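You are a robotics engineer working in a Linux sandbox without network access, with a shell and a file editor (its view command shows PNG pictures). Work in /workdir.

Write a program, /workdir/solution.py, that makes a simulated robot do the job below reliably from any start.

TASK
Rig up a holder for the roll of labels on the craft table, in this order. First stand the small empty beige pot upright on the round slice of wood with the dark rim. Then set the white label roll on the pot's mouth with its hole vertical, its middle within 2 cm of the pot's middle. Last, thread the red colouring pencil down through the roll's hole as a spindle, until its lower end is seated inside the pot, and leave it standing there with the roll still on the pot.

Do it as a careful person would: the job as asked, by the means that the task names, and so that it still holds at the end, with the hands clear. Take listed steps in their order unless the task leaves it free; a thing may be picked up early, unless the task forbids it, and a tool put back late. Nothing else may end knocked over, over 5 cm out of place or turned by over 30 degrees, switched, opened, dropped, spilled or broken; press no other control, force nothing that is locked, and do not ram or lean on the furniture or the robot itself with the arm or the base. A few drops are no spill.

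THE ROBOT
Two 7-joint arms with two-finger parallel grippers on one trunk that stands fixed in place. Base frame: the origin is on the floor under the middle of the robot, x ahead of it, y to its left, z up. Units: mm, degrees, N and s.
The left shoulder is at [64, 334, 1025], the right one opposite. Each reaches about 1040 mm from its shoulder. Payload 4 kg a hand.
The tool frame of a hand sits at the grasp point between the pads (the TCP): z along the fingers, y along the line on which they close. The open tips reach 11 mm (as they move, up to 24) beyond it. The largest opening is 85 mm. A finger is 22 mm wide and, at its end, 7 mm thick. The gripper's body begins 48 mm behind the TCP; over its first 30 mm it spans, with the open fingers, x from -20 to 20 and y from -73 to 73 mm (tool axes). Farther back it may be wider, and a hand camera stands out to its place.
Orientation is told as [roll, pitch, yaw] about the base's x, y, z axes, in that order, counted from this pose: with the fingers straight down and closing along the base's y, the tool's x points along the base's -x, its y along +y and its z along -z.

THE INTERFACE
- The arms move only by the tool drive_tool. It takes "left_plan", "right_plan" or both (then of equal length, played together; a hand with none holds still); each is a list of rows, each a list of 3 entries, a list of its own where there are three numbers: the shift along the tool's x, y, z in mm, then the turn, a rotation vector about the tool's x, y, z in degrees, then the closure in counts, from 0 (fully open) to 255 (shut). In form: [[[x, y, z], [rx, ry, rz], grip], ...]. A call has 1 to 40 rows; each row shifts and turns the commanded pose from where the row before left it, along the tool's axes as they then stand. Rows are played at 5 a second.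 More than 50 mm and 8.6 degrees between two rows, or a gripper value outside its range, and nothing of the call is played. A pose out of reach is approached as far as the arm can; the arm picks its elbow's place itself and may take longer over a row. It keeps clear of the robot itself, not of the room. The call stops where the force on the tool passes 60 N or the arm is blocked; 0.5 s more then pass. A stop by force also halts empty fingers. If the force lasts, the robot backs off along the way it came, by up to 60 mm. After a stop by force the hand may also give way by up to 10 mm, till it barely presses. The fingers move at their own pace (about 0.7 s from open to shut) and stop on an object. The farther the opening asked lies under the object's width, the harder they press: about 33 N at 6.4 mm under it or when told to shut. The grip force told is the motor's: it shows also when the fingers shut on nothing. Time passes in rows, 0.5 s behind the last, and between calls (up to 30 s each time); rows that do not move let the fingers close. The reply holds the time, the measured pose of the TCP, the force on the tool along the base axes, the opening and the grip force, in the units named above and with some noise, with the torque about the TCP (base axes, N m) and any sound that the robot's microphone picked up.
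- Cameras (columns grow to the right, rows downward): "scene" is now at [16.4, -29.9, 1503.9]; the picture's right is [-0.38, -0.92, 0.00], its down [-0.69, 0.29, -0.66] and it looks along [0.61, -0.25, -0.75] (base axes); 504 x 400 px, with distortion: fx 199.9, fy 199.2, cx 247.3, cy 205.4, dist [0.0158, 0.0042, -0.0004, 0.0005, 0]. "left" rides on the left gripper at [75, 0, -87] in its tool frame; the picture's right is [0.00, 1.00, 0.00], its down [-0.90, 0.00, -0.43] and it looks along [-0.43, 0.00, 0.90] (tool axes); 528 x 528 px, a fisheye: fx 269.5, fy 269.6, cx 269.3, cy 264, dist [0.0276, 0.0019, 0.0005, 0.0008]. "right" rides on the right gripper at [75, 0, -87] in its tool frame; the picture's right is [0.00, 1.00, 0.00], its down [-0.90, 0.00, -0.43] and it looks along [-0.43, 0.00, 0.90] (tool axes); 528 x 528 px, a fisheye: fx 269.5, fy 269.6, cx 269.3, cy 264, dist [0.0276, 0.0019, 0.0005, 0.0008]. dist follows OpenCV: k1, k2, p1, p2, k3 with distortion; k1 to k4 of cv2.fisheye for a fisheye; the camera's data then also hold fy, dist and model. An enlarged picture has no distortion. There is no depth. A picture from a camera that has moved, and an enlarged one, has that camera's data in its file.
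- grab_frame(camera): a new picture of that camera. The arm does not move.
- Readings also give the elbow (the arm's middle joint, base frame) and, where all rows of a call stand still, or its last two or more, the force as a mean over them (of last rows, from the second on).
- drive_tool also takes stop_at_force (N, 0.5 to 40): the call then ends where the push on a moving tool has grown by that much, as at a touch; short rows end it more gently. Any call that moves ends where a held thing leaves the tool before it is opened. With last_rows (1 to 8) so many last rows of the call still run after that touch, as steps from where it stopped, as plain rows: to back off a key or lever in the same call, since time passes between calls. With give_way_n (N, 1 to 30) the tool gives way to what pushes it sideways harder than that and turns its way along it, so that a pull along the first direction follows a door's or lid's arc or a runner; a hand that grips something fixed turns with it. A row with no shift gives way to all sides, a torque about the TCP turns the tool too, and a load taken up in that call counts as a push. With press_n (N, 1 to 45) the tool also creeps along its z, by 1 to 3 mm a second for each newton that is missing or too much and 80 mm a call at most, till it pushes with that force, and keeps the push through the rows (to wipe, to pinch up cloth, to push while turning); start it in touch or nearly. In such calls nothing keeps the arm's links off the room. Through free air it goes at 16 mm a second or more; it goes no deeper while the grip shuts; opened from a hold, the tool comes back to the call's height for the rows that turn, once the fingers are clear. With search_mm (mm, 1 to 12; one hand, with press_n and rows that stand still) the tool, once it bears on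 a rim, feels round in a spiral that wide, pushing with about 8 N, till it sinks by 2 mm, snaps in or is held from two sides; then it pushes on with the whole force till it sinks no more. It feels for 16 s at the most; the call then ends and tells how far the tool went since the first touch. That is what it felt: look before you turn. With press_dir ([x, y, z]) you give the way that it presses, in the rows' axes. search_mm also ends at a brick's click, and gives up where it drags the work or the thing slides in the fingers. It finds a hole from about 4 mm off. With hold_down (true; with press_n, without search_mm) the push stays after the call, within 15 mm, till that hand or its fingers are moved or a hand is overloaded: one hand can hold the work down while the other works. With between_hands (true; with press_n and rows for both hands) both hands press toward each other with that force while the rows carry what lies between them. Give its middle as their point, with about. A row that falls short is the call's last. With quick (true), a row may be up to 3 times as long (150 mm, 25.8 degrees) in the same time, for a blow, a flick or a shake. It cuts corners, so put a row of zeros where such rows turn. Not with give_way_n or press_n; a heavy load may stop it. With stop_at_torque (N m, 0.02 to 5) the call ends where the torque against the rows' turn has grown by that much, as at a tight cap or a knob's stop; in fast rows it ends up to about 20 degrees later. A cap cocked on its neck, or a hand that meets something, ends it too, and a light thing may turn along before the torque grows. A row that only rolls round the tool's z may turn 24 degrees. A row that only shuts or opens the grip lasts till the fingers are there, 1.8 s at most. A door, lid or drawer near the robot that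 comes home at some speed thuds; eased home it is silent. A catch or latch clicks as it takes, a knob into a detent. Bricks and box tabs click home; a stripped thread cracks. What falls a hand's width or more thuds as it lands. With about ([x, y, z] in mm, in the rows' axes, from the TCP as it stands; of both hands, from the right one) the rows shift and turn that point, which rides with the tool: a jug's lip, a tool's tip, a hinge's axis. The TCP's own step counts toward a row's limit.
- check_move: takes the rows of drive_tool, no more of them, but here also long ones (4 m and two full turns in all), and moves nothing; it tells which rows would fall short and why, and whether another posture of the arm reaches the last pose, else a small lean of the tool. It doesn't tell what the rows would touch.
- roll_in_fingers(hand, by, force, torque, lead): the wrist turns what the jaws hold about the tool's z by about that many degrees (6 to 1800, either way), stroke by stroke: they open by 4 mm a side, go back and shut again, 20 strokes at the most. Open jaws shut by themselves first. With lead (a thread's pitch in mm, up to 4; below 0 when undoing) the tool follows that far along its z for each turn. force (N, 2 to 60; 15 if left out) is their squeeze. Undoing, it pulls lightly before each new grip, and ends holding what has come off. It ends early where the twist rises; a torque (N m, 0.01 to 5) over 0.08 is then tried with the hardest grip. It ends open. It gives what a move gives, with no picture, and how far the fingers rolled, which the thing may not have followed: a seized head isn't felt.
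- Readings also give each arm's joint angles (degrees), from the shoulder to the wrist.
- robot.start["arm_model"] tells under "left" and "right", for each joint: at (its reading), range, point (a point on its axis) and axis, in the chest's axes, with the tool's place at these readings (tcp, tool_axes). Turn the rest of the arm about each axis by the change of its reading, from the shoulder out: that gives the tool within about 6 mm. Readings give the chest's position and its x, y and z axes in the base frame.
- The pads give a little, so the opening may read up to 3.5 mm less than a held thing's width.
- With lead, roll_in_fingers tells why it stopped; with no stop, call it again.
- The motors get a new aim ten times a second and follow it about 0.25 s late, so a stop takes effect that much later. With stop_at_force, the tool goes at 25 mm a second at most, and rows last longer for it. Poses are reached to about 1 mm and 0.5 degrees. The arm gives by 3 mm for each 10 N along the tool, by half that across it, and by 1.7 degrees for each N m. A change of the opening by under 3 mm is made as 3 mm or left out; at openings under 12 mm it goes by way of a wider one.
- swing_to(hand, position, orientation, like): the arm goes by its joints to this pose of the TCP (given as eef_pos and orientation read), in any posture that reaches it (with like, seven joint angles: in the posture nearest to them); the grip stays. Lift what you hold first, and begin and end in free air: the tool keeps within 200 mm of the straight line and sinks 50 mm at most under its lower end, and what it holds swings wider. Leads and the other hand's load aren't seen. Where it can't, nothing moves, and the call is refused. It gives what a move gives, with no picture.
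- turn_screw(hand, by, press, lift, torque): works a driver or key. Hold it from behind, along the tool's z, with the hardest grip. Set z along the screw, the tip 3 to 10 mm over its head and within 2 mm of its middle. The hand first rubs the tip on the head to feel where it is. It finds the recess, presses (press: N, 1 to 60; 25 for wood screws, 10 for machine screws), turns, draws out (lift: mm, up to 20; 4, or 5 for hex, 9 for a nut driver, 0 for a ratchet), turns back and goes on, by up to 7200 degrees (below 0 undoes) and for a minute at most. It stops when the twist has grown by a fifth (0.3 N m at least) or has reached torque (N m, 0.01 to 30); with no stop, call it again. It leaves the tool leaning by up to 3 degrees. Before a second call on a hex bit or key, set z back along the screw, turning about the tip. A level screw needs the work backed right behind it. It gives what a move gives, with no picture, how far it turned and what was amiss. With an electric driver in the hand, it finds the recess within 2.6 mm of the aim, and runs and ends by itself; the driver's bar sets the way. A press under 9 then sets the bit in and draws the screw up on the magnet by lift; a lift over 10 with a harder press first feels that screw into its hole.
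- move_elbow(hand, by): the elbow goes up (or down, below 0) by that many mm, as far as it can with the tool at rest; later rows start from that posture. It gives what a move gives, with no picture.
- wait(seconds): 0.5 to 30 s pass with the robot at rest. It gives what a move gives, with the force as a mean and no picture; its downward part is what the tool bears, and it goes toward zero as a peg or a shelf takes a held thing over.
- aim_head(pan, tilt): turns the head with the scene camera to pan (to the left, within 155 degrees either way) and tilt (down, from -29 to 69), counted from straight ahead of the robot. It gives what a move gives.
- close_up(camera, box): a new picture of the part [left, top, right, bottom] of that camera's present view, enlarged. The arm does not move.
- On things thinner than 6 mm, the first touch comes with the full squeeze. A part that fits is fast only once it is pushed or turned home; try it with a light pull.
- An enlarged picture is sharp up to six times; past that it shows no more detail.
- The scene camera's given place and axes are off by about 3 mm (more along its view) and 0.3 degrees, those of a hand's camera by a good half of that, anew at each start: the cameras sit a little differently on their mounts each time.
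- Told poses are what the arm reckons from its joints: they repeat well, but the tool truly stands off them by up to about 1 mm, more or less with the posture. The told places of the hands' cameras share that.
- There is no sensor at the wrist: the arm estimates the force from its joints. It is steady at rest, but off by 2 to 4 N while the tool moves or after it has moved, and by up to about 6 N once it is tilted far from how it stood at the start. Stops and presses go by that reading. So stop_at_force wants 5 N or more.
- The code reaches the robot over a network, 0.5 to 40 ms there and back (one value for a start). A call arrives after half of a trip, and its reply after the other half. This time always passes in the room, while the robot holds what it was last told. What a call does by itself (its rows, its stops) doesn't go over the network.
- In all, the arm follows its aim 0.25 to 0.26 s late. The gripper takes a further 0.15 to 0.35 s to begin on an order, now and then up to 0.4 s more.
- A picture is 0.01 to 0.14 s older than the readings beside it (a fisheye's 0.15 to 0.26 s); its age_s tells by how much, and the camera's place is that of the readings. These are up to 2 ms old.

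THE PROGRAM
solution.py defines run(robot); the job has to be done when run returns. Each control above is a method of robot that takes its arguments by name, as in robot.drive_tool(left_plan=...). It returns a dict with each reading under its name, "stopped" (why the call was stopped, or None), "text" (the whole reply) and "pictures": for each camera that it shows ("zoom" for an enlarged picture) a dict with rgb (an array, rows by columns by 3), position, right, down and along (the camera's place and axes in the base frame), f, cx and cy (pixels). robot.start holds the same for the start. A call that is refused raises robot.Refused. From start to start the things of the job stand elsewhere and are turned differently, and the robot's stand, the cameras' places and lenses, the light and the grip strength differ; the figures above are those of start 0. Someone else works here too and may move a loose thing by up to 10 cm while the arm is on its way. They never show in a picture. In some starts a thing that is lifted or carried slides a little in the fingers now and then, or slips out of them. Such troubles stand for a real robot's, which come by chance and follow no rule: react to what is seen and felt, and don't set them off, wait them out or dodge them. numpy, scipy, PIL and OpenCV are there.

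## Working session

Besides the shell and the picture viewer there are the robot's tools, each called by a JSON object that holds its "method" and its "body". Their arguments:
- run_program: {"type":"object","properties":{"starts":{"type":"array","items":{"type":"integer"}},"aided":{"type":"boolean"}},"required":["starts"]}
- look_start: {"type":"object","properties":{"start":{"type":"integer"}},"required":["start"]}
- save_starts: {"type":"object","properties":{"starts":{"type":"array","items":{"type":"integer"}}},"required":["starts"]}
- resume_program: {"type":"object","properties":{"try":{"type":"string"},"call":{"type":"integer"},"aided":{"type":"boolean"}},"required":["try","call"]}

Start 0 reads:
time: 0.0
left_eef_pos: [374.2, 35.6, 1253.3]
left_orientation: [-0.1, -0.1, 0.0]
left_wrist_force: [0.0, 0.0, 0.0]
left_wrist_torque: [0.0, 0.0, 0.0]
left_grip_width: 85.1
left_finger_force: 0.0
left_joint angles: [42.7, 21.1, -0.5, 41.3, 0.2, 117.4, 136.9]
left_elbow: [174.9, 231.1, 1417.0]
right_eef_pos: [392.9, -238.1, 1154.0]
right_orientation: [0.0, 0.0, 0.0]
right_wrist_force: [0.0, 0.0, 0.0]
right_wrist_torque: [0.0, 0.0, 0.0]
right_grip_width: 85.1
right_finger_force: 0.0
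right_joint angles: [-44.6, 21.3, -87.3, 80.7, 21.5, 97.6, 140.5]
right_elbow: [155.9, -440.9, 1418.9]
chest position: [0.1, 0.1, 1024.7]
chest axes: [[1.0, 0.0, 0.0], [0.0, 1.0, 0.0], [0.0, 0.0, 1.0]]
head pan, tilt: [-22.4, 48.6]
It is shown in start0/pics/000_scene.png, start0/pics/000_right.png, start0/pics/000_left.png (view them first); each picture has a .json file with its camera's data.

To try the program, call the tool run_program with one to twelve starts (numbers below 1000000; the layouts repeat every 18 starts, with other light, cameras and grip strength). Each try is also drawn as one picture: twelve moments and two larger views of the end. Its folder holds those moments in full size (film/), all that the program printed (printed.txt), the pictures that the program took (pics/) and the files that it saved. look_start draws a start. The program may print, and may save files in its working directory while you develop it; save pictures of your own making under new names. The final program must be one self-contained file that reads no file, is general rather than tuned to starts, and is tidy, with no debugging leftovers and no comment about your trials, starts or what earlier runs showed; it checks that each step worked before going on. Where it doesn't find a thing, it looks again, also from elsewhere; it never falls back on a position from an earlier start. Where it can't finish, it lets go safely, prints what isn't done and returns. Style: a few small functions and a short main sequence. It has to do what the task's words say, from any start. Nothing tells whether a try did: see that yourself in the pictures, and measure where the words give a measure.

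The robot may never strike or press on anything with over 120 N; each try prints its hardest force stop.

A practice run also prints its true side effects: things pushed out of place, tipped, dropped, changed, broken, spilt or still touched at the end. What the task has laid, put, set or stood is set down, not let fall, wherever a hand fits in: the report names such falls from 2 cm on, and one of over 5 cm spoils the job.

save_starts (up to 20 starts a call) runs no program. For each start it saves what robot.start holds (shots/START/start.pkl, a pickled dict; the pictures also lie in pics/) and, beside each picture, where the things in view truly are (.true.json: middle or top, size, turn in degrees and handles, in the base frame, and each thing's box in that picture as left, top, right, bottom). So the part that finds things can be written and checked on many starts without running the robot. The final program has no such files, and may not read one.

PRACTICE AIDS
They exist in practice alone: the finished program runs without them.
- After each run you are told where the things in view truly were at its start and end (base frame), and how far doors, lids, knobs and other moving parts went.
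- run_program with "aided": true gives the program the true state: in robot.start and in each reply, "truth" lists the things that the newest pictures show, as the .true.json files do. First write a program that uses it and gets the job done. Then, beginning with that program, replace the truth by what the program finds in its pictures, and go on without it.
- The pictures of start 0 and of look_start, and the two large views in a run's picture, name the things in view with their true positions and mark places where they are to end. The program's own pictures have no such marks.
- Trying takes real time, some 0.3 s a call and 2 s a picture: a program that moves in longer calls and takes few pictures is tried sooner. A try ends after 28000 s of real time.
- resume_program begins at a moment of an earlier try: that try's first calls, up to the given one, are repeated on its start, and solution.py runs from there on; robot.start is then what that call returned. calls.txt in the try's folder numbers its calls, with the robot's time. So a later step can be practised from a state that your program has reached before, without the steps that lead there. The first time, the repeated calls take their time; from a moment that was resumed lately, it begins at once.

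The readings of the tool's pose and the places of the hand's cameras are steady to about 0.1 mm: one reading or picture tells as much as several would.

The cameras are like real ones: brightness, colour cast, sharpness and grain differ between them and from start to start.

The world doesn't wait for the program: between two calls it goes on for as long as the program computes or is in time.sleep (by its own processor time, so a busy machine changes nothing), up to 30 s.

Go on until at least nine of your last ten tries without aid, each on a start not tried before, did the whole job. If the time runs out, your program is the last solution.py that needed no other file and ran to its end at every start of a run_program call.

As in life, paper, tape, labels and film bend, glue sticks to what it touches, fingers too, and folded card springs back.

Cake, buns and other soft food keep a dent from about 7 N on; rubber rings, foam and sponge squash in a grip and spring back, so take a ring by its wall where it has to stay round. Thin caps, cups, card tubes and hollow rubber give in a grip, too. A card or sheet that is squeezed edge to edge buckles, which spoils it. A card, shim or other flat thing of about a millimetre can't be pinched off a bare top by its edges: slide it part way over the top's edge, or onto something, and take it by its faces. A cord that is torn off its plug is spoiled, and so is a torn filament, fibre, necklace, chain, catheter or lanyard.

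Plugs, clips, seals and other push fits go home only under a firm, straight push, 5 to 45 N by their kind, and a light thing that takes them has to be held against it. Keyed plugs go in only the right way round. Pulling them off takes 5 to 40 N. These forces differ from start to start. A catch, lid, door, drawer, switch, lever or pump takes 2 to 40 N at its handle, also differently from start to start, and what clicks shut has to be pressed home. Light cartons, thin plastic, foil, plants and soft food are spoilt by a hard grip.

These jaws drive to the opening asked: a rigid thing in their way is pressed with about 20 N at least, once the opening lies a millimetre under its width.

```bash
cd /workdir; ls -laR . | head -50; cat start0/pics/*.json; nproc; python3 -c "import cv2, scipy, numpy; print(cv2.__version__, scipy.__version__, numpy.__version__)"; pip list 2>/dev/null
```

```text
.:
total 16
drwxr-xr-x  4 agent agent 4096 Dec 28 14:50 .
drwxr-xr-x 22 root  root  4096 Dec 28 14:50 ..
drwxr-xr-x  2 agent agent 4096 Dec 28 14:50 pics
drwxr-xr-x  3 agent agent 4096 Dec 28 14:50 start0

./pics:
total 8
drwxr-xr-x 2 agent agent 4096 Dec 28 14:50 .
drwxr-xr-x 4 agent agent 4096 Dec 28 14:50 ..

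./start0:
total 12
drwxr-xr-x 3 agent agent 4096 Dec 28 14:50 .
drwxr-xr-x 4 agent agent 4096 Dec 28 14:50 ..
drwxr-xr-x 2 agent agent 4096 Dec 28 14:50 pics

./start0/pics:
total 1128
drwxr-xr-x 2 agent agent   4096 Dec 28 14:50 .
drwxr-xr-x 3 agent agent   4096 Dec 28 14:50 ..
-rw-r--r-- 1 agent agent    268 Jan  1  1970 000_left.json
-rw-r--r-- 1 agent agent 433457 Jan  1  1970 000_left.png
-rw-r--r-- 1 agent agent    271 Jan  1  1970 000_right.json
-rw-r--r-- 1 agent agent 370307 Jan  1  1970 000_right.png
-rw-r--r-- 1 agent agent    273 Jan  1  1970 000_scene.json
-rw-r--r-- 1 agent agent 326208 Jan  1  1970 000_scene.png
{"position": [299.1, 35.3, 1341.2], "right": [0.0007, 1.0, -0.0031], "down": [0.9021, 0.0006, 0.4316], "along": [0.4316, -0.0031, -0.9021], "f": 269.5, "cx": 269.3, "cy": 264.0, "fy": 269.6, "dist": [0.0276, 0.0019, 0.0005, 0.0008], "model": "fisheye", "age_s": 0.197}{"position": [318.1, -237.7, 1242.0], "right": [-0.0001, 1.0, -0.0014], "down": [0.9025, 0.0007, 0.4306], "along": [0.4306, -0.0013, -0.9025], "f": 269.5, "cx": 269.3, "cy": 264.0, "fy": 269.6, "dist": [0.0276, 0.0019, 0.0005, 0.0008], "model": "fisheye", "age_s": 0.187}{"position": [16.4, -29.9, 1503.9], "right": [-0.3812, -0.9245, 0.0], "down": [-0.693, 0.2857, -0.6619], "along": [0.6119, -0.2523, -0.7496], "f": 199.9, "cx": 247.3, "cy": 205.4, "fy": 199.2, "dist": [0.0158, 0.0042, -0.0004, 0.0005, 0], "model": "radial", "age_s": 0.047}2
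4.12.0 1.16.1 2.3.5
```

View /workdir/start0/pics/000_scene.png

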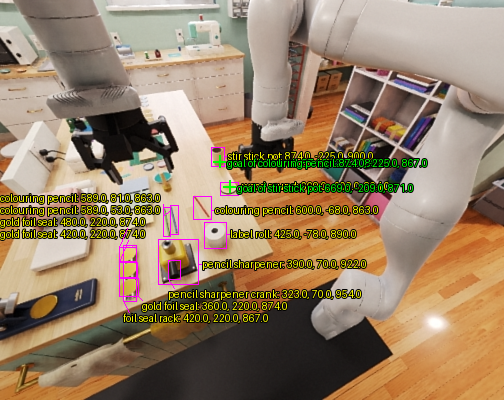

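View /workdir/start0/pics/000_right.png

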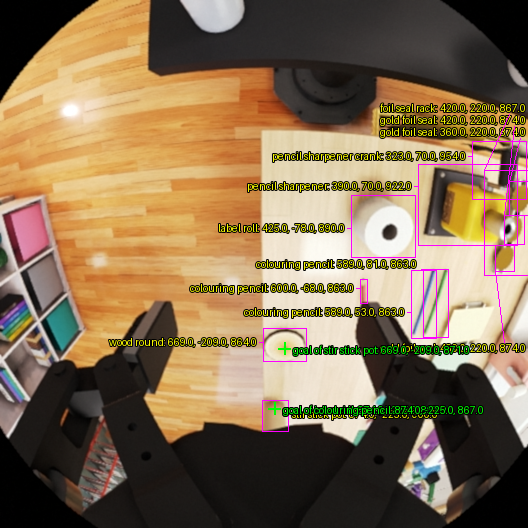

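View /workdir/start0/pics/000_left.png

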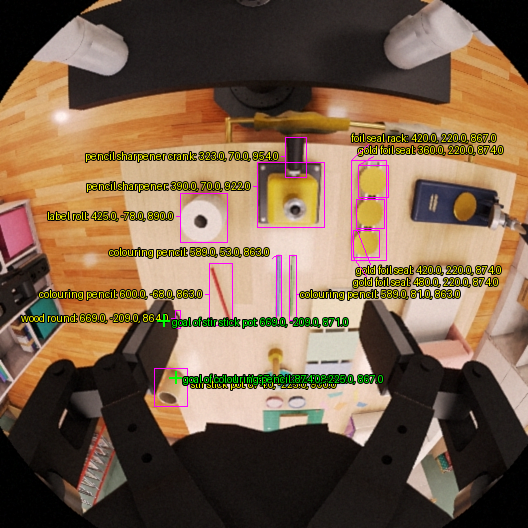

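{"method": "save_starts", "body": {"starts": [0,1,2,3,4,5,6,7,8,9,10,11,12,13,14,15,16,17]}}

```text
shots/0: start.pkl, pics/000_scene.true.json, pics/000_right.true.json, pics/000_left.true.json
shots/1: start.pkl, pics/000_scene.true.json, pics/000_right.true.json, pics/000_left.true.json
shots/2: start.pkl, pics/000_scene.true.json, pics/000_right.true.json, pics/000_left.true.json
shots/3: start.pkl, pics/000_scene.true.json, pics/000_right.true.json, pics/000_left.true.json
shots/4: start.pkl, pics/000_scene.true.json, pics/000_right.true.json, pics/000_left.true.json
shots/5: start.pkl, pics/000_scene.true.json, pics/000_right.true.json, pics/000_left.true.json
shots/6: start.pkl, pics/000_scene.true.json, pics/000_right.true.json, pics/000_left.true.json
shots/7: start.pkl, pics/000_scene.true.json, pics/000_right.true.json, pics/000_left.true.json
shots/8: start.pkl, pics/000_scene.true.json, pics/000_right.true.json, pics/000_left.true.json
shots/9: start.pkl, pics/000_scene.true.json, pics/000_right.true.json, pics/000_left.true.json
shots/10: start.pkl, pics/000_scene.true.json, pics/000_right.true.json, pics/000_left.true.json
shots/11: start.pkl, pics/000_scene.true.json, pics/000_right.true.json, pics/000_left.true.json
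shots/12: start.pkl, pics/000_scene.true.json, pics/000_right.true.json, pics/000_left.true.json
shots/13: start.pkl, pics/000_scene.true.json, pics/000_right.true.json, pics/000_left.true.json
shots/14: start.pkl, pics/000_scene.true.json, pics/000_right.true.json, pics/000_left.true.json
shots/15: start.pkl, pics/000_scene.true.json, pics/000_right.true.json, pics/000_left.true.json
shots/16: start.pkl, pics/000_scene.true.json, pics/000_right.true.json, pics/000_left.true.json
shots/17: start.pkl, pics/000_scene.true.json, pics/000_right.true.json, pics/000_left.true.json
```

```bash
cd /workdir; ls -R shots/0; cat shots/0/pics/000_scene.true.json; python3 -c "
import pickle
d=pickle.load(open('shots/0/start.pkl','rb'))
for k,v in d.items():
    if k=='pictures':
        for c,p in v.items():
            print(c,{a:(b if a!='rgb' else (b.shape,b.dtype)) for a,b in p.items()})
    else: print(k,repr(v))
"
```

```text
shots/0:
pics
start.pkl

shots/0/pics:
000_left.json
000_left.png
000_left.true.json
000_right.json
000_right.png
000_right.true.json
000_scene.json
000_scene.png
000_scene.true.json
{"time_s": 0.0, "things": [{"name": "stir stick pot", "centre": [874.0, -225.0, 900.0], "size": [56.0, 55.0, 80.0], "yaw": -111.0, "tilt": 0, "foot_top_z": [860.0, 940.0], "box": [211, 147, 224, 166]}, {"name": "wood round", "centre": [669.0, -209.0, 864.0], "size": [80.0, 78.0, 8.0], "yaw": -174.0, "tilt": 0, "foot_top_z": [860.0, 868.0], "box": [220, 182, 238, 195]}, {"name": "label roll", "centre": [425.0, -78.0, 890.0], "size": [72.0, 72.0, 60.0], "yaw": 43.0, "tilt": 0, "foot_top_z": [860.0, 920.0], "box": [204, 222, 226, 248]}, {"name": "colouring pencil", "centre": [600.0, -68.0, 863.0], "size": [158.0, 7.0, 7.0], "yaw": 11.0, "tilt": 0, "foot_top_z": [860.0, 867.0],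 "box": [193, 196, 211, 219]}, {"name": "pencil sharpener crank", "centre": [323.0, 70.0, 954.0], "handles": [[312.0, 70.0, 962.0]], "moves": "turns", "axis": [-1.0, 0.0, 0.0], "pivot": [352.0, 70.0, 926.0], "now": 0.0, "shut_open": [0.0, 360.0], "box": [168, 260, 180, 279]}, {"name": "pencil sharpener", "centre": [390.0, 70.0, 922.0], "size": [110.0, 110.0, 125.0], "yaw": 0.0, "tilt": 0, "foot_top_z": [860.0, 985.0], "box": [158, 239, 198, 284]}, {"name": "gold foil seal", "centre": [360.0, 220.0, 874.0], "size": [52.0, 52.0, 1.0], "yaw": -180.0, "tilt": 0, "foot_top_z": [874.0, 875.0], "box": [119, 278, 138, 296]}, {"name": "gold foil seal", "centre": [420.0, 220.0, 874.0], "size": [52.0, 52.0, 1.0], "yaw": -180.0, "tilt": 0, "foot_top_z": [874.0, 875.0], "box": [119, 262, 137, 277]}, {"name": "foil seal rack", "centre": [420.0, 220.0, 867.0], "size": [190.0, 30.0, 14.0], "yaw": -180.0, "tilt": 0, "foot_top_z": [860.0, 874.0], "box": [123, 245, 136, 301]}, {"name": "gold foil seal", "centre": [480.0, 220.0, 874.0], "size": [52.0, 52.0, 1.0], "yaw": -180.0, "tilt": 0, "foot_top_z": [874.0, 875.0], "box": [119, 247, 136, 261]}, {"name": "colouring pencil", "centre": [589.0, 53.0, 863.0], "size": [158.0, 7.0, 7.0], "yaw": -180.0, "tilt": 0, "foot_top_z": [860.0, 867.0], "box": [170, 205, 178, 234]}, {"name": "colouring pencil", "centre": [589.0, 81.0, 863.0], "size": [158.0, 7.0, 7.0], "yaw": -180.0, "tilt": 0, "foot_top_z": [860.0, 867.0], "box": [163, 207, 170, 236]}]}stopped None
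text 'time: 0.0\nleft_eef_pos: [374.2, 35.6, 1253.3]\nleft_orientation: [-0.1, -0.1, 0.0]\nleft_wrist_force: [0.0, 0.0, 0.0]\nleft_wrist_torque: [0.0, 0.0, 0.0]\nleft_grip_width: 85.1\nleft_finger_force: 0.0\nleft_joint angles: [42.7, 21.1, -0.5, 41.3, 0.2, 117.4, 136.9]\nleft_elbow: [174.9, 231.1, 1417.0]\nright_eef_pos: [392.9, -238.1, 1154.0]\nright_orientation: [0.0, 0.0, 0.0]\nright_wrist_force: [0.0, 0.0, 0.0]\nright_wrist_torque: [0.0, 0.0, 0.0]\nright_grip_width: 85.1\nright_finger_force: 0.0\nright_joint angles: [-44.6, 21.3, -87.3, 80.7, 21.5, 97.6, 140.5]\nright_elbow: [155.9, -440.9, 1418.9]\nchest position: [0.1, 0.1, 1024.7]\nchest axes: [[1.0, 0.0, 0.0], [0.0, 1.0, 0.0], [0.0, 0.0, 1.0]]\nhead pan, tilt: [-22.4, 48.6]'
time 0.0
left_eef_pos [374.2, 35.6, 1253.3]
left_orientation [-0.1, -0.1, 0.0]
left_wrist_force [0.0, 0.0, 0.0]
left_wrist_torque [0.0, 0.0, 0.0]
left_grip_width 85.1
left_finger_force 0.0
left_joint angles [42.7, 21.1, -0.5, 41.3, 0.2, 117.4, 136.9]
left_elbow [174.9, 231.1, 1417.0]
right_eef_pos [392.9, -238.1, 1154.0]
right_orientation [0.0, 0.0, 0.0]
right_wrist_force [0.0, 0.0, 0.0]
right_wrist_torque [0.0, 0.0, 0.0]
right_grip_width 85.1
right_finger_force 0.0
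right_joint angles [-44.6, 21.3, -87.3, 80.7, 21.5, 97.6, 140.5]
right_elbow [155.9, -440.9, 1418.9]
chest position [0.1, 0.1, 1024.7]
chest axes [[1.0, 0.0, 0.0], [0.0, 1.0, 0.0], [0.0, 0.0, 1.0]]
head pan, tilt [-22.4, 48.6]
scene {'position': array([  16.4,  -29.9, 1503.9]), 'right': array([-0.3812, -0.9245,  0.    ]), 'down': array([-0.693 ,  0.2857, -0.6619]), 'along': array([ 0.6119, -0.2523, -0.7496]), 'f': 199.9, 'cx': 247.3, 'cy': 205.4, 'fy': 199.2, 'dist': array([ 0.0158,  0.0042, -0.0004,  0.0005,  0.    ]), 'model': 'radial', 'age_s': 0.047, 'rgb': ((400, 504, 3), dtype('uint8'))}
right {'position': array([ 318.1, -237.7, 1242. ]), 'right': array([-1.0e-04,  1.0e+00, -1.4e-03]), 'down': array([9.025e-01, 7.000e-04, 4.306e-01]), 'along': array([ 0.4306, -0.0013, -0.9025]), 'f': 269.5, 'cx': 269.3, 'cy': 264.0, 'fy': 269.6, 'dist': array([0.0276, 0.0019, 0.0005, 0.0008]), 'model': 'fisheye', 'age_s': 0.187, 'rgb': ((528, 528, 3), dtype('uint8'))}
left {'position': array([ 299.1,   35.3, 1341.2]), 'right': array([ 7.0e-04,  1.0e+00, -3.1e-03]), 'down': array([9.021e-01, 6.000e-04, 4.316e-01]), 'along': array([ 0.4316, -0.0031, -0.9021]), 'f': 269.5, 'cx': 269.3, 'cy': 264.0, 'fy': 269.6, 'dist': array([0.0276, 0.0019, 0.0005, 0.0008]), 'model': 'fisheye', 'age_s': 0.197, 'rgb': ((528, 528, 3), dtype('uint8'))}
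arm_model {'left': {'at': [42.73, 21.09, -0.45, 41.34, 0.17, 117.43, 136.91], 'range': [[-175.0, 175.0], [-126.0, 126.0], [-175.0, 175.0], [2.0, 145.0], [-175.0, 175.0], [-117.0, 117.0], [-175.0, 175.0]], 'point': [[60.0, 330.0, -128.4], [63.6, 333.9, 0.0], [123.6, 287.3, 196.3], [174.8, 231.3, 392.6], [305.4, 100.4, 489.1], [373.9, 36.2, 538.1], [374.0, 35.8, 370.7]], 'axis': [[0.0, 0.0, -1.0], [0.6786, 0.7345, 0.0], [0.2642, -0.2441, 0.933], [0.684, 0.7295, -0.0028], [0.6475, -0.6054, 0.4628], [0.683, 0.7304, -0.0002], [0.0016, -0.0018, -1.0]], 'slides': [False, False, False, False, False, False, False], 'tcp': [374.3, 35.5, 228.6], 'tool_axes': [[-1.0, -0.0002, -0.0016], [-0.0002, 1.0, -0.0018], [0.0016, -0.0018, -1.0]]}, 'right': {'at': [-44.56, 21.27, -87.26, 80.72, 21.46, 97.62, 140.54], 'range': [[-175.0, 175.0], [-126.0, 126.0], [-175.0, 175.0], [2.0, 145.0], [-175.0, 175.0], [-117.0, 117.0], [-175.0, 175.0]], 'point': [[60.0, -330.0, -128.4], [56.2, -333.8, 0.0], [106.1, -391.9, 196.1], [156.5, -441.1, 394.4], [311.9, -305.3, 424.5], [392.7, -238.3, 438.6], [392.7, -238.2, 271.1]], 'axis': [[0.0, 0.0, 1.0], [0.7016, 0.7126, 0.0], [-0.2584, 0.2545, -0.9319], [-0.6297, 0.6872, 0.3623], [-0.7647, -0.6305, -0.1331], [-0.6362, 0.7716, -0.0004], [-0.0006, 0.0, 1.0]], 'slides': [False, False, False, False, False, False, False], 'tcp': [392.8, -238.2, 129.1], 'tool_axes': [[-1.0, -0.0008, -0.0006], [-0.0008, 1.0, 0.0], [0.0006, 0.0, -1.0]]}}
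```

```bash
cd /workdir; cat > lay.py <<'E'
import json,pickle,sys
for s in range(18):
    d=pickle.load(open(f'shots/{s}/start.pkl','rb'))
    print('---',s,'L',d['left_eef_pos'],d['left_orientation'],'R',d['right_eef_pos'],d['right_orientation'],d['head pan, tilt'],d['chest position'],d['chest axes'][0])
    seen={}
    for c in ['scene','left','right']:
        t=json.load(open(f'shots/{s}/pics/000_{c}.true.json'))
        for th in t['things']:
            k=(th['name'],tuple(th['centre']))
            seen.setdefault(k,[th,''])[1]+=c[0]
    for k,(th,c) in seen.items():
        if 'foil' in k[0] or 'crank' in k[0]: continue
        print('   ',th['name'],th['centre'],th.get('size'),th.get('yaw'),th.get('tilt'),th.get('foot_top_z'),c)
E
python3 lay.py
python3 -c "
from PIL import Image
for n,r in enumerate([range(0,6),range(6,12),range(12,18)]):
    W=Image.new('RGB',(504*3,800))
    for i,s in enumerate(r):
        W.paste(Image.open(f'shots/{s}/pics/000_scene.png'),((i%3)*504,(i//3)*400))
    W.save(f'pics/scenes{n}.png')
"
```

```text
--- 0 L [374.2, 35.6, 1253.3] [-0.1, -0.1, 0.0] R [392.9, -238.1, 1154.0] [0.0, 0.0, 0.0] [-22.4, 48.6] [0.1, 0.1, 1024.7] [1.0, 0.0, 0.0]
    stir stick pot [874.0, -225.0, 900.0] [56.0, 55.0, 80.0] -111.0 0 [860.0, 940.0] slr
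    wood round [669.0, -209.0, 864.0] [80.0, 78.0, 8.0] -174.0 0 [860.0, 868.0] slr
    label roll [425.0, -78.0, 890.0] [72.0, 72.0, 60.0] 43.0 0 [860.0, 920.0] slr
    colouring pencil [600.0, -68.0, 863.0] [158.0, 7.0, 7.0] 11.0 0 [860.0, 867.0] slr
    pencil sharpener [390.0, 70.0, 922.0] [110.0, 110.0, 125.0] 0.0 0 [860.0, 985.0] slr
    colouring pencil [589.0, 53.0, 863.0] [158.0, 7.0, 7.0] -180.0 0 [860.0, 867.0] slr
    colouring pencil [589.0, 81.0, 863.0] [158.0, 7.0, 7.0] -180.0 0 [860.0, 867.0] slr
--- 1 L [366.5, 84.1, 1155.1] [0.0, 0.0, 0.0] R [290.5, -590.6, 1131.8] [0.0, 0.0, 0.0] [4.8, 42.4] [-0.0, -0.1, 1024.8] [1.0, 0.0, 0.0]
    stir stick pot [691.0, -262.0, 900.0] [56.0, 55.0, 80.0] 58.0 0 [860.0, 940.0] slr
    wood round [674.0, -16.0, 864.0] [80.0, 78.0, 8.0] 113.0 0 [860.0, 868.0] slr
    label roll [650.0, 277.0, 890.0] [72.0, 72.0, 60.0] 60.0 0 [860.0, 920.0] slr
    colouring pencil [615.0, 185.0, 863.0] [158.0, 7.0, 7.0] 5.0 0 [860.0, 867.0] slr
--- 2 L [442.7, 124.3, 1131.4] [0.0, 0.0, 0.0] R [413.1, -202.1, 1130.9] [0.0, 0.0, 0.0] [10.3, 39.3] [0.1, 0.1, 1024.6] [1.0, 0.0, 0.0]
    stir stick pot [806.0, 16.0, 900.0] [56.0, 55.0, 80.0] 7.0 0 [860.0, 940.0] slr
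    wood round [643.0, -2.0, 864.0] [80.0, 78.0, 8.0] 94.0 0 [860.0, 868.0] slr
    label roll [656.0, -163.0, 890.0] [72.0, 72.0, 60.0] -72.0 0 [860.0, 920.0] slr
    colouring pencil [471.0, -77.0, 863.0] [158.0, 7.0, 7.0] -132.0 0 [860.0, 867.0] slr
    pencil sharpener [390.0, 120.0, 922.0] [110.0, 110.0, 125.0] 0.0 0 [860.0, 985.0] slr
    colouring pencil [589.0, 131.0, 863.0] [158.0, 7.0, 7.0] -180.0 0 [860.0, 867.0] slr
    colouring pencil [589.0, 103.0, 863.0] [158.0, 7.0, 7.0] -180.0 0 [860.0, 867.0] slr
    greeting card [637.0, 235.0, 874.0] [90.0, 120.0, 1.0] -180.0 0 [874.0, 875.0] slr
    foam dauber [770.0, 100.0, 910.0] [36.0, 36.0, 100.0] -180.0 0 [860.0, 960.0] slr
    greeting card [740.0, 235.0, 874.0] [90.0, 120.0, 1.0] -180.0 0 [874.0, 875.0] slr
--- 3 L [335.6, 168.8, 1213.0] [0.0, 0.0, -0.1] R [360.8, -107.0, 1183.6] [0.1, 0.0, -0.1] [14.9, 42.8] [-0.0, -0.1, 1024.9] [1.0, -0.0004, 0.0]
    stir stick pot [875.0, 16.0, 900.0] [56.0, 55.0, 80.0] 120.0 0 [860.0, 940.0] slr
    wood round [667.0, -43.0, 864.0] [80.0, 78.0, 8.0] 4.0 0 [860.0, 868.0] slr
    label roll [430.0, 14.0, 890.0] [72.0, 72.0, 60.0] -82.0 0 [860.0, 920.0] slr
    colouring pencil [665.0, 52.0, 863.0] [158.0, 7.0, 7.0] 7.0 0 [860.0, 867.0] slr
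    pencil sharpener [390.0, 170.0, 922.0] [110.0, 110.0, 125.0] 0.0 0 [860.0, 985.0] slr
    colouring pencil [589.0, 181.0, 863.0] [158.0, 7.0, 7.0] 180.0 0 [860.0, 867.0] slr
    colouring pencil [589.0, 153.0, 863.0] [158.0, 7.0, 7.0] 180.0 0 [860.0, 867.0] slr
--- 4 L [360.2, 106.0, 1192.6] [0.0, 0.1, -0.1] R [328.4, -183.0, 1200.6] [0.0, 0.0, 0.0] [-0.5, 42.6] [-0.1, 0.2, 1024.9] [1.0, -0.0004, 0.0]
    stir stick pot [977.0, -63.0, 900.0] [56.0, 55.0, 80.0] -130.0 0 [860.0, 940.0] slr
    wood round [823.0, -216.0, 864.0] [80.0, 78.0, 8.0] 80.0 0 [860.0, 868.0] slr
    label roll [546.0, -172.0, 890.0] [72.0, 72.0, 60.0] 118.0 0 [860.0, 920.0] slr
    colouring pencil [669.0, -11.0, 863.0] [158.0, 7.0, 7.0] -36.0 0 [860.0, 867.0] slr
    pencil sharpener [390.0, 70.0, 922.0] [110.0, 110.0, 125.0] 0.0 0 [860.0, 985.0] slr
    colouring pencil [589.0, 81.0, 863.0] [158.0, 7.0, 7.0] 180.0 0 [860.0, 867.0] slr
    colouring pencil [589.0, 53.0, 863.0] [158.0, 7.0, 7.0] 180.0 0 [860.0, 867.0] slr
    seal embosser lever [390.0, 465.0, 993.0] None None None None slr
    greeting card [637.0, 185.0, 874.0] [90.0, 120.0, 1.0] 180.0 0 [874.0, 875.0] slr
--- 5 L [448.8, 102.0, 1131.3] [0.0, 0.0, 0.0] R [315.3, -205.4, 1218.5] [0.0, 0.0, 0.0] [5.0, 50.5] [-0.0, -0.0, 1024.8] [1.0, 0.0, 0.0]
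    stir stick pot [939.0, -72.0, 900.0] [56.0, 55.0, 80.0] -62.0 0 [860.0, 940.0] slr
    wood round [628.0, -154.0, 864.0] [80.0, 78.0, 8.0] -88.0 0 [860.0, 868.0] slr
    label roll [352.0, -58.0, 890.0] [72.0, 72.0, 60.0] -30.0 0 [860.0, 920.0] slr
    colouring pencil [496.0, -62.0, 863.0] [158.0, 7.0, 7.0] -80.0 0 [860.0, 867.0] slr
    pencil sharpener [390.0, 70.0, 922.0] [110.0, 110.0, 125.0] 0.0 0 [860.0, 985.0] slr
    colouring pencil [589.0, 81.0, 863.0] [158.0, 7.0, 7.0] -180.0 0 [860.0, 867.0] slr
    colouring pencil [589.0, 53.0, 863.0] [158.0, 7.0, 7.0] -180.0 0 [860.0, 867.0] slr
    greeting card [637.0, 185.0, 874.0] [90.0, 120.0, 1.0] -180.0 0 [874.0, 875.0] slr
    seal embosser lever [390.0, 465.0, 993.0] None None None None slr
    greeting card [740.0, 185.0, 874.0] [90.0, 120.0, 1.0] -180.0 0 [874.0, 875.0] slr
--- 6 L [408.4, 211.3, 1156.5] [0.0, 0.0, 0.0] R [347.4, -143.5, 1157.7] [0.0, -0.2, -0.3] [4.0, 45.5] [0.0, -0.1, 1024.8] [1.0, -0.0004, 0.0]
    stir stick pot [924.0, 41.0, 900.0] [56.0, 55.0, 80.0] 139.0 0 [860.0, 940.0] slr
    wood round [771.0, -84.0, 864.0] [80.0, 78.0, 8.0] -102.0 0 [860.0, 868.0] slr
    label roll [404.0, -66.0, 890.0] [72.0, 72.0, 60.0] 121.0 0 [860.0, 920.0] slr
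    colouring pencil [601.0, -44.0, 863.0] [158.0, 7.0, 7.0] 43.0 0 [860.0, 867.0] slr
    pencil sharpener [440.0, 170.0, 922.0] [110.0, 110.0, 125.0] 0.0 0 [860.0, 985.0] slr
    colouring pencil [639.0, 181.0, 863.0] [158.0, 7.0, 7.0] 180.0 0 [860.0, 867.0] slr
    colouring pencil [639.0, 153.0, 863.0] [158.0, 7.0, 7.0] 180.0 0 [860.0, 867.0] slr
    seal embosser lever [440.0, 565.0, 993.0] None None None None slr
    greeting card [687.0, 285.0, 874.0] [90.0, 120.0, 1.0] 180.0 0 [874.0, 875.0] slr
    seal embosser [440.0, 520.0, 888.0] [85.0, 220.0, 56.0] 0.0 0 [860.0, 916.0] slr
--- 7 L [365.9, 87.1, 1186.9] [0.0, 0.0, 0.1] R [377.8, -262.3, 1156.9] [0.0, -0.1, 0.1] [-8.9, 54.5] [-0.1, -0.0, 1024.7] [1.0, 0.0004, 0.0]
    stir stick pot [518.0, -256.0, 900.0] [56.0, 55.0, 80.0] 70.0 0 [860.0, 940.0] slr
    wood round [640.0, -125.0, 864.0] [80.0, 78.0, 8.0] -27.0 0 [860.0, 868.0] slr
    label roll [522.0, 227.0, 890.0] [72.0, 72.0, 60.0] -115.0 0 [860.0, 920.0] slr
    colouring pencil [607.0, 148.0, 863.0] [158.0, 7.0, 7.0] -176.0 0 [860.0, 867.0] slr
--- 8 L [420.5, 186.5, 1131.3] [0.0, 0.0, 0.0] R [388.9, -246.4, 1131.1] [-0.1, -0.1, 0.0] [-17.8, 46.7] [-0.0, 0.1, 1024.6] [1.0, 0.0, 0.0]
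    stir stick pot [897.0, -15.0, 900.0] [56.0, 55.0, 80.0] -63.0 0 [860.0, 940.0] slr
    wood round [757.0, -116.0, 864.0] [80.0, 78.0, 8.0] -10.0 0 [860.0, 868.0] slr
    label roll [637.0, -158.0, 890.0] [72.0, 72.0, 60.0] 136.0 0 [860.0, 920.0] slr
    colouring pencil [423.0, -19.0, 863.0] [158.0, 7.0, 7.0] 16.0 0 [860.0, 867.0] slr
    pencil sharpener [440.0, 120.0, 922.0] [110.0, 110.0, 125.0] 0.0 0 [860.0, 985.0] slr
    colouring pencil [639.0, 131.0, 863.0] [158.0, 7.0, 7.0] -180.0 0 [860.0, 867.0] slr
    colouring pencil [639.0, 103.0, 863.0] [158.0, 7.0, 7.0] -180.0 0 [860.0, 867.0] slr
    seal embosser lever [440.0, 515.0, 993.0] None None None None slr
    greeting card [687.0, 235.0, 874.0] [90.0, 120.0, 1.0] -180.0 0 [874.0, 875.0] slr
    seal embosser [440.0, 470.0, 888.0] [85.0, 220.0, 56.0] 0.0 0 [860.0, 916.0] slr
--- 9 L [354.7, 124.8, 1185.2] [0.0, 0.0, 0.0] R [402.4, -222.8, 1131.2] [0.0, 0.0, 0.0] [2.9, 43.5] [-0.2, 0.0, 1024.9] [1.0, 0.0, 0.0]
    stir stick pot [906.0, -101.0, 900.0] [56.0, 55.0, 80.0] -72.0 0 [860.0, 940.0] slr
    wood round [629.0, -128.0, 864.0] [80.0, 78.0, 8.0] -7.0 0 [860.0, 868.0] slr
    label roll [425.0, -87.0, 890.0] [72.0, 72.0, 60.0] -130.0 0 [860.0, 920.0] slr
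    colouring pencil [657.0, -65.0, 863.0] [158.0, 7.0, 7.0] -179.0 0 [860.0, 867.0] slr
    pencil sharpener [390.0, 120.0, 922.0] [110.0, 110.0, 125.0] 0.0 0 [860.0, 985.0] slr
    colouring pencil [589.0, 131.0, 863.0] [158.0, 7.0, 7.0] -180.0 0 [860.0, 867.0] slr
    colouring pencil [589.0, 103.0, 863.0] [158.0, 7.0, 7.0] -180.0 0 [860.0, 867.0] slr
    greeting card [637.0, 235.0, 874.0] [90.0, 120.0, 1.0] -180.0 0 [874.0, 875.0] slr
    seal embosser lever [390.0, 515.0, 993.0] None None None None slr
--- 10 L [356.8, 119.3, 1178.0] [0.0, -0.1, 0.0] R [316.3, -204.2, 1229.8] [0.0, 0.0, 0.0] [9.8, 53.1] [0.0, -0.1, 1024.8] [1.0, -0.0004, 0.0]
    stir stick pot [881.0, -112.0, 900.0] [56.0, 55.0, 80.0] -170.0 0 [860.0, 940.0] slr
    wood round [663.0, -35.0, 864.0] [80.0, 78.0, 8.0] 172.0 0 [860.0, 868.0] slr
    label roll [465.0, -44.0, 890.0] [72.0, 72.0, 60.0] -85.0 0 [860.0, 920.0] slr
    colouring pencil [594.0, -39.0, 863.0] [158.0, 7.0, 7.0] -92.0 0 [860.0, 867.0] slr
    pencil sharpener [390.0, 70.0, 922.0] [110.0, 110.0, 125.0] 0.0 0 [860.0, 985.0] slr
    colouring pencil [589.0, 81.0, 863.0] [158.0, 7.0, 7.0] 180.0 0 [860.0, 867.0] slr
    seal embosser lever [390.0, 465.0, 993.0] None None None None slr
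    colouring pencil [589.0, 53.0, 863.0] [158.0, 7.0, 7.0] 180.0 0 [860.0, 867.0] slr
    greeting card [637.0, 185.0, 874.0] [90.0, 120.0, 1.0] 180.0 0 [874.0, 875.0] slr
    seal embosser [390.0, 420.0, 888.0] [85.0, 220.0, 56.0] 0.0 0 [860.0, 916.0] slr
--- 11 L [410.0, 207.5, 1131.6] [-0.1, -0.1, 0.0] R [407.2, -214.0, 1131.4] [-0.1, -0.1, -0.1] [-10.8, 49.2] [-0.0, 0.0, 1024.9] [1.0, 0.0, 0.0]
    stir stick pot [701.0, 33.0, 900.0] [56.0, 55.0, 80.0] -94.0 0 [860.0, 940.0] slr
    wood round [815.0, -167.0, 864.0] [80.0, 78.0, 8.0] -11.0 0 [860.0, 868.0] slr
    label roll [546.0, 49.0, 890.0] [72.0, 72.0, 60.0] 167.0 0 [860.0, 920.0] slr
    colouring pencil [403.0, -13.0, 863.0] [158.0, 7.0, 7.0] -26.0 0 [860.0, 867.0] slr
    pencil sharpener [390.0, 120.0, 922.0] [110.0, 110.0, 125.0] 0.0 0 [860.0, 985.0] slr
    colouring pencil [589.0, 131.0, 863.0] [158.0, 7.0, 7.0] -180.0 0 [860.0, 867.0] slr
    seal embosser lever [390.0, 515.0, 993.0] None None None None slr
    colouring pencil [589.0, 103.0, 863.0] [158.0, 7.0, 7.0] -180.0 0 [860.0, 867.0] slr
    greeting card [637.0, 235.0, 874.0] [90.0, 120.0, 1.0] -180.0 0 [874.0, 875.0] slr
    seal embosser [390.0, 470.0, 888.0] [85.0, 220.0, 56.0] 0.0 0 [860.0, 916.0] slr
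--- 12 L [350.4, 137.5, 1204.3] [0.0, 0.0, 0.0] R [330.1, -180.8, 1184.2] [0.0, -0.1, 0.0] [-1.6, 40.9] [0.2, 0.2, 1024.9] [1.0, 0.0, 0.0]
    stir stick pot [505.0, -249.0, 900.0] [56.0, 55.0, 80.0] 43.0 0 [860.0, 940.0] slr
    wood round [609.0, 38.0, 864.0] [80.0, 78.0, 8.0] -17.0 0 [860.0, 868.0] slr
    label roll [567.0, 169.0, 890.0] [72.0, 72.0, 60.0] 70.0 0 [860.0, 920.0] slr
    colouring pencil [737.0, 268.0, 863.0] [158.0, 7.0, 7.0] 15.0 0 [860.0, 867.0] slr
--- 13 L [354.9, 124.6, 1190.2] [0.0, 0.1, -0.1] R [416.2, -195.7, 1156.8] [0.1, -0.1, -0.1] [-1.0, 39.7] [-0.2, -0.0, 1024.9] [1.0, -0.0004, 0.0]
    stir stick pot [693.0, 45.0, 900.0] [56.0, 55.0, 80.0] 126.0 0 [860.0, 940.0] slr
    wood round [658.0, -109.0, 864.0] [80.0, 78.0, 8.0] 170.0 0 [860.0, 868.0] slr
    label roll [541.0, -152.0, 890.0] [72.0, 72.0, 60.0] -74.0 0 [860.0, 920.0] slr
    colouring pencil [489.0, 139.0, 863.0] [158.0, 7.0, 7.0] -82.0 0 [860.0, 867.0] slr
    pencil sharpener [390.0, 120.0, 922.0] [110.0, 110.0, 125.0] 0.0 0 [860.0, 985.0] slr
    colouring pencil [589.0, 131.0, 863.0] [158.0, 7.0, 7.0] 180.0 0 [860.0, 867.0] slr
    colouring pencil [589.0, 103.0, 863.0] [158.0, 7.0, 7.0] 180.0 0 [860.0, 867.0] slr
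    greeting card [637.0, 235.0, 874.0] [90.0, 120.0, 1.0] 180.0 0 [874.0, 875.0] slr
    seal embosser lever [390.0, 515.0, 993.0] None None None None slr
--- 14 L [445.8, 112.3, 1131.2] [0.0, 0.0, 0.0] R [324.8, -189.5, 1216.7] [0.0, 0.0, 0.0] [-1.2, 42.7] [-0.1, -0.0, 1024.7] [1.0, -0.0004, 0.0]
    stir stick pot [973.0, -124.0, 900.0] [56.0, 55.0, 80.0] -46.0 0 [860.0, 940.0] slr
    wood round [711.0, -8.0, 864.0] [80.0, 78.0, 8.0] -139.0 0 [860.0, 868.0] slr
    label roll [436.0, -68.0, 890.0] [72.0, 72.0, 60.0] -94.0 0 [860.0, 920.0] slr
    colouring pencil [499.0, 159.0, 863.0] [158.0, 7.0, 7.0] 93.0 0 [860.0, 867.0] slr
    pencil sharpener [390.0, 120.0, 922.0] [110.0, 110.0, 125.0] 0.0 0 [860.0, 985.0] slr
    colouring pencil [589.0, 103.0, 863.0] [158.0, 7.0, 7.0] 180.0 0 [860.0, 867.0] slr
    colouring pencil [589.0, 131.0, 863.0] [158.0, 7.0, 7.0] 180.0 0 [860.0, 867.0] slr
    greeting card [637.0, 235.0, 874.0] [90.0, 120.0, 1.0] 180.0 0 [874.0, 875.0] slr
    foam dauber [770.0, 100.0, 910.0] [36.0, 36.0, 100.0] 180.0 0 [860.0, 960.0] slr
    greeting card [740.0, 235.0, 874.0] [90.0, 120.0, 1.0] 180.0 0 [874.0, 875.0] slr
--- 15 L [358.7, 113.7, 1176.6] [0.1, 0.0, 0.0] R [408.3, -212.0, 1161.2] [0.0, -0.1, 0.0] [-6.4, 44.9] [-0.1, 0.1, 1024.7] [1.0, -0.0004, 0.0]
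    stir stick pot [764.0, 64.0, 900.0] [56.0, 55.0, 80.0] -11.0 0 [860.0, 940.0] slr
    wood round [668.0, -78.0, 864.0] [80.0, 78.0, 8.0] -61.0 0 [860.0, 868.0] slr
    label roll [482.0, -111.0, 890.0] [72.0, 72.0, 60.0] -167.0 0 [860.0, 920.0] slr
    colouring pencil [578.0, -8.0, 863.0] [158.0, 7.0, 7.0] -79.0 0 [860.0, 867.0] slr
    pencil sharpener [390.0, 170.0, 922.0] [110.0, 110.0, 125.0] 0.0 0 [860.0, 985.0] slr
    colouring pencil [589.0, 153.0, 863.0] [158.0, 7.0, 7.0] 180.0 0 [860.0, 867.0] slr
    colouring pencil [589.0, 181.0, 863.0] [158.0, 7.0, 7.0] 180.0 0 [860.0, 867.0] slr
    greeting card [637.0, 285.0, 874.0] [90.0, 120.0, 1.0] 180.0 0 [874.0, 875.0] slr
--- 16 L [363.5, 98.1, 1216.2] [0.0, 0.0, 0.0] R [332.7, -175.5, 1189.1] [0.0, 0.0, -0.1] [-8.1, 46.7] [-0.1, 0.2, 1024.8] [1.0, -0.0004, 0.0]
    stir stick pot [961.0, -120.0, 900.0] [56.0, 55.0, 80.0] -108.0 0 [860.0, 940.0] slr
    wood round [693.0, -78.0, 864.0] [80.0, 78.0, 8.0] -177.0 0 [860.0, 868.0] slr
    label roll [589.0, -1.0, 890.0] [72.0, 72.0, 60.0] 114.0 0 [860.0, 920.0] slr
    colouring pencil [610.0, 100.0, 863.0] [158.0, 7.0, 7.0] 176.0 0 [860.0, 867.0] slr
    pencil sharpener [390.0, 170.0, 922.0] [110.0, 110.0, 125.0] 0.0 0 [860.0, 985.0] slr
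    colouring pencil [589.0, 153.0, 863.0] [158.0, 7.0, 7.0] 180.0 0 [860.0, 867.0] slr
    colouring pencil [589.0, 181.0, 863.0] [158.0, 7.0, 7.0] 180.0 0 [860.0, 867.0] slr
--- 17 L [363.9, 97.1, 1171.2] [0.1, -0.1, 0.0] R [401.3, -225.6, 1131.5] [0.0, -0.1, -0.2] [4.8, 42.0] [0.0, -0.0, 1024.6] [1.0, -0.0004, 0.0]
    stir stick pot [781.0, -113.0, 900.0] [56.0, 55.0, 80.0] 87.0 0 [860.0, 940.0] slr
    wood round [910.0, -76.0, 864.0] [80.0, 78.0, 8.0] -47.0 0 [860.0, 868.0] slr
    label roll [434.0, -23.0, 890.0] [72.0, 72.0, 60.0] -110.0 0 [860.0, 920.0] slr
    colouring pencil [577.0, 17.0, 863.0] [158.0, 7.0, 7.0] 6.0 0 [860.0, 867.0] slr
    pencil sharpener [390.0, 120.0, 922.0] [110.0, 110.0, 125.0] 0.0 0 [860.0, 985.0] slr
    colouring pencil [589.0, 103.0, 863.0] [158.0, 7.0, 7.0] 180.0 0 [860.0, 867.0] slr
    colouring pencil [589.0, 131.0, 863.0] [158.0, 7.0, 7.0] 180.0 0 [860.0, 867.0] slr
    greeting card [637.0, 235.0, 874.0] [90.0, 120.0, 1.0] 180.0 0 [874.0, 875.0] slr
```

View /workdir/pics/scenes0.png

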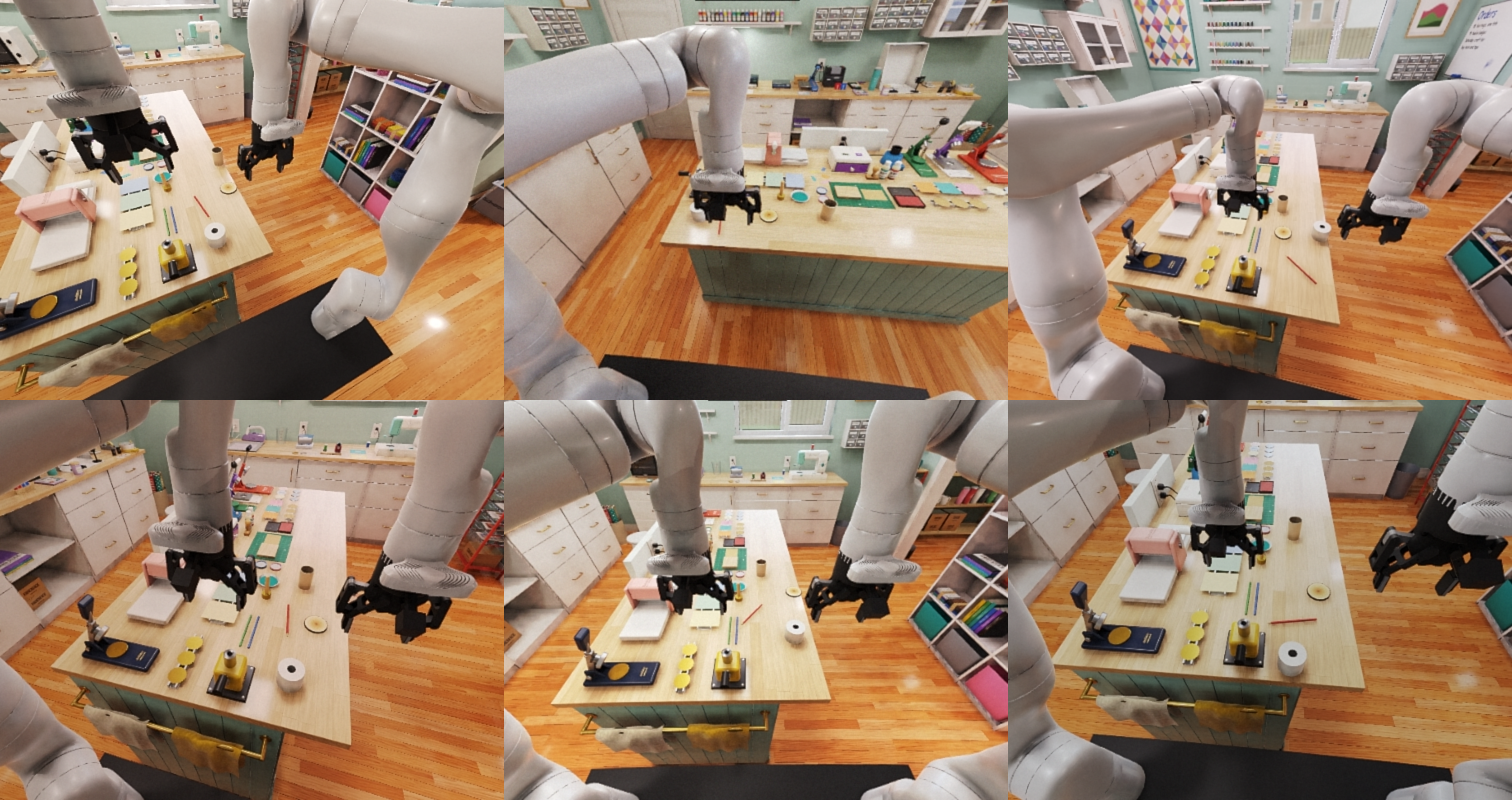

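View /workdir/pics/scenes1.png

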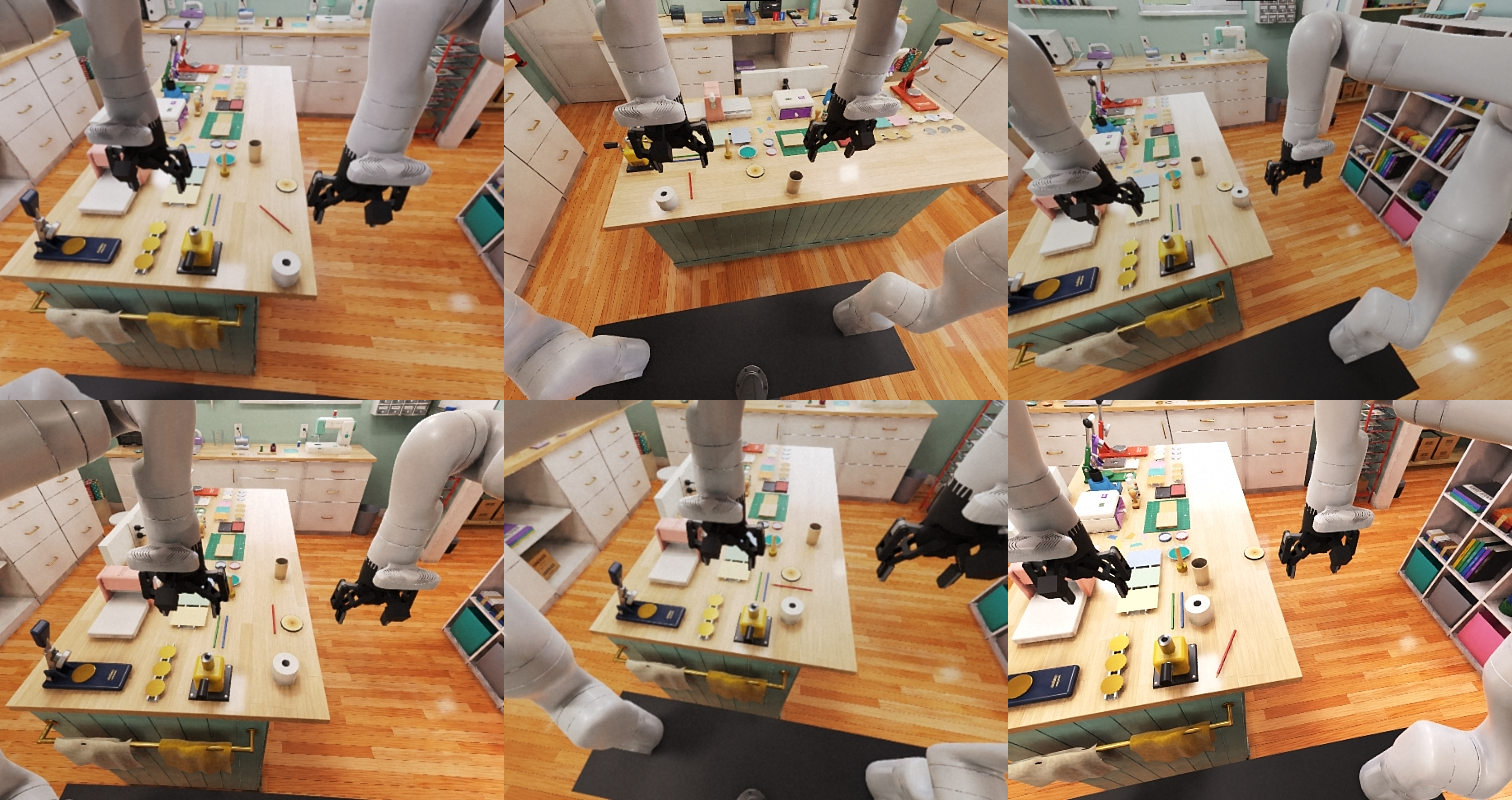

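View /workdir/pics/scenes2.png

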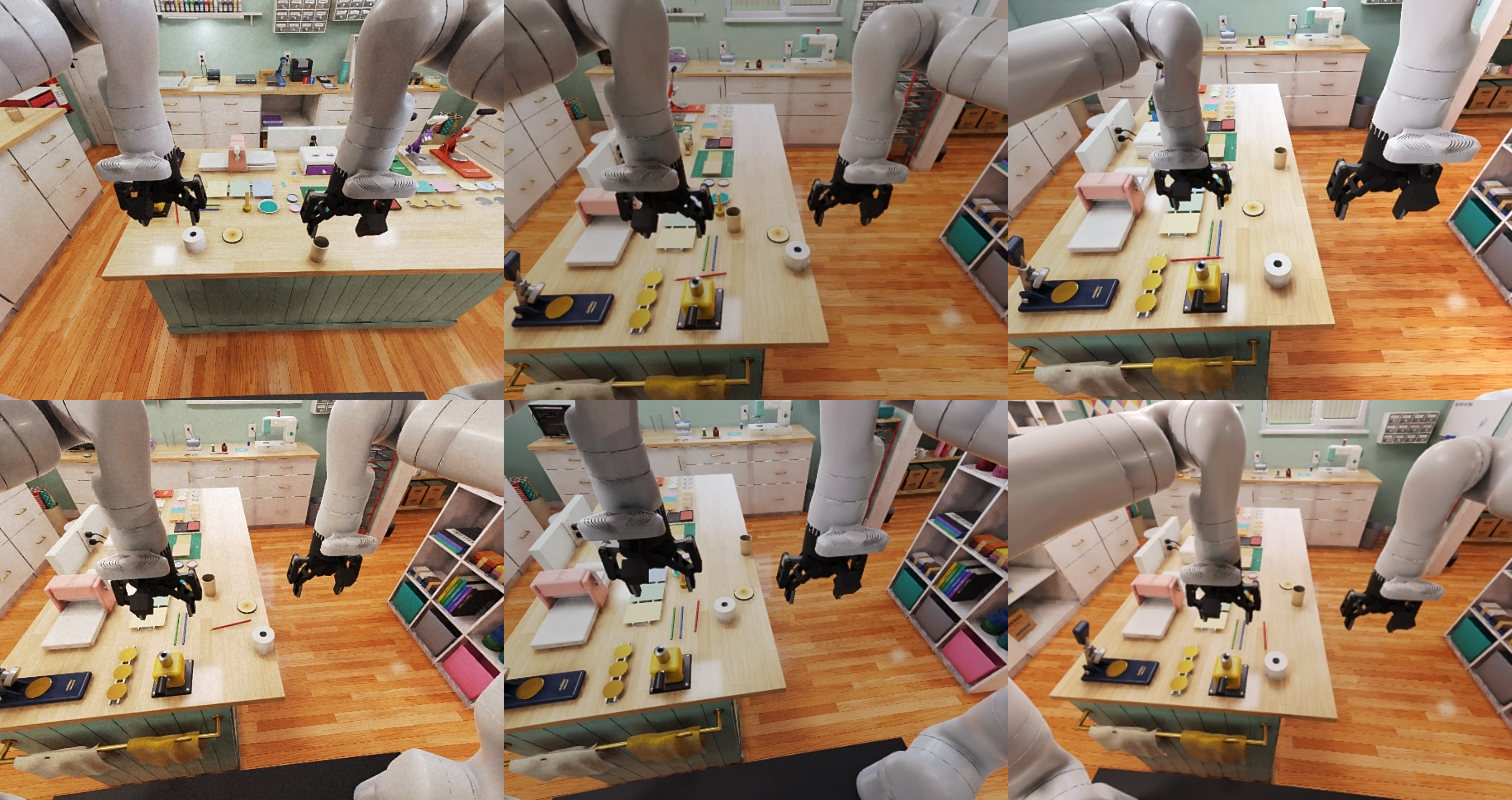

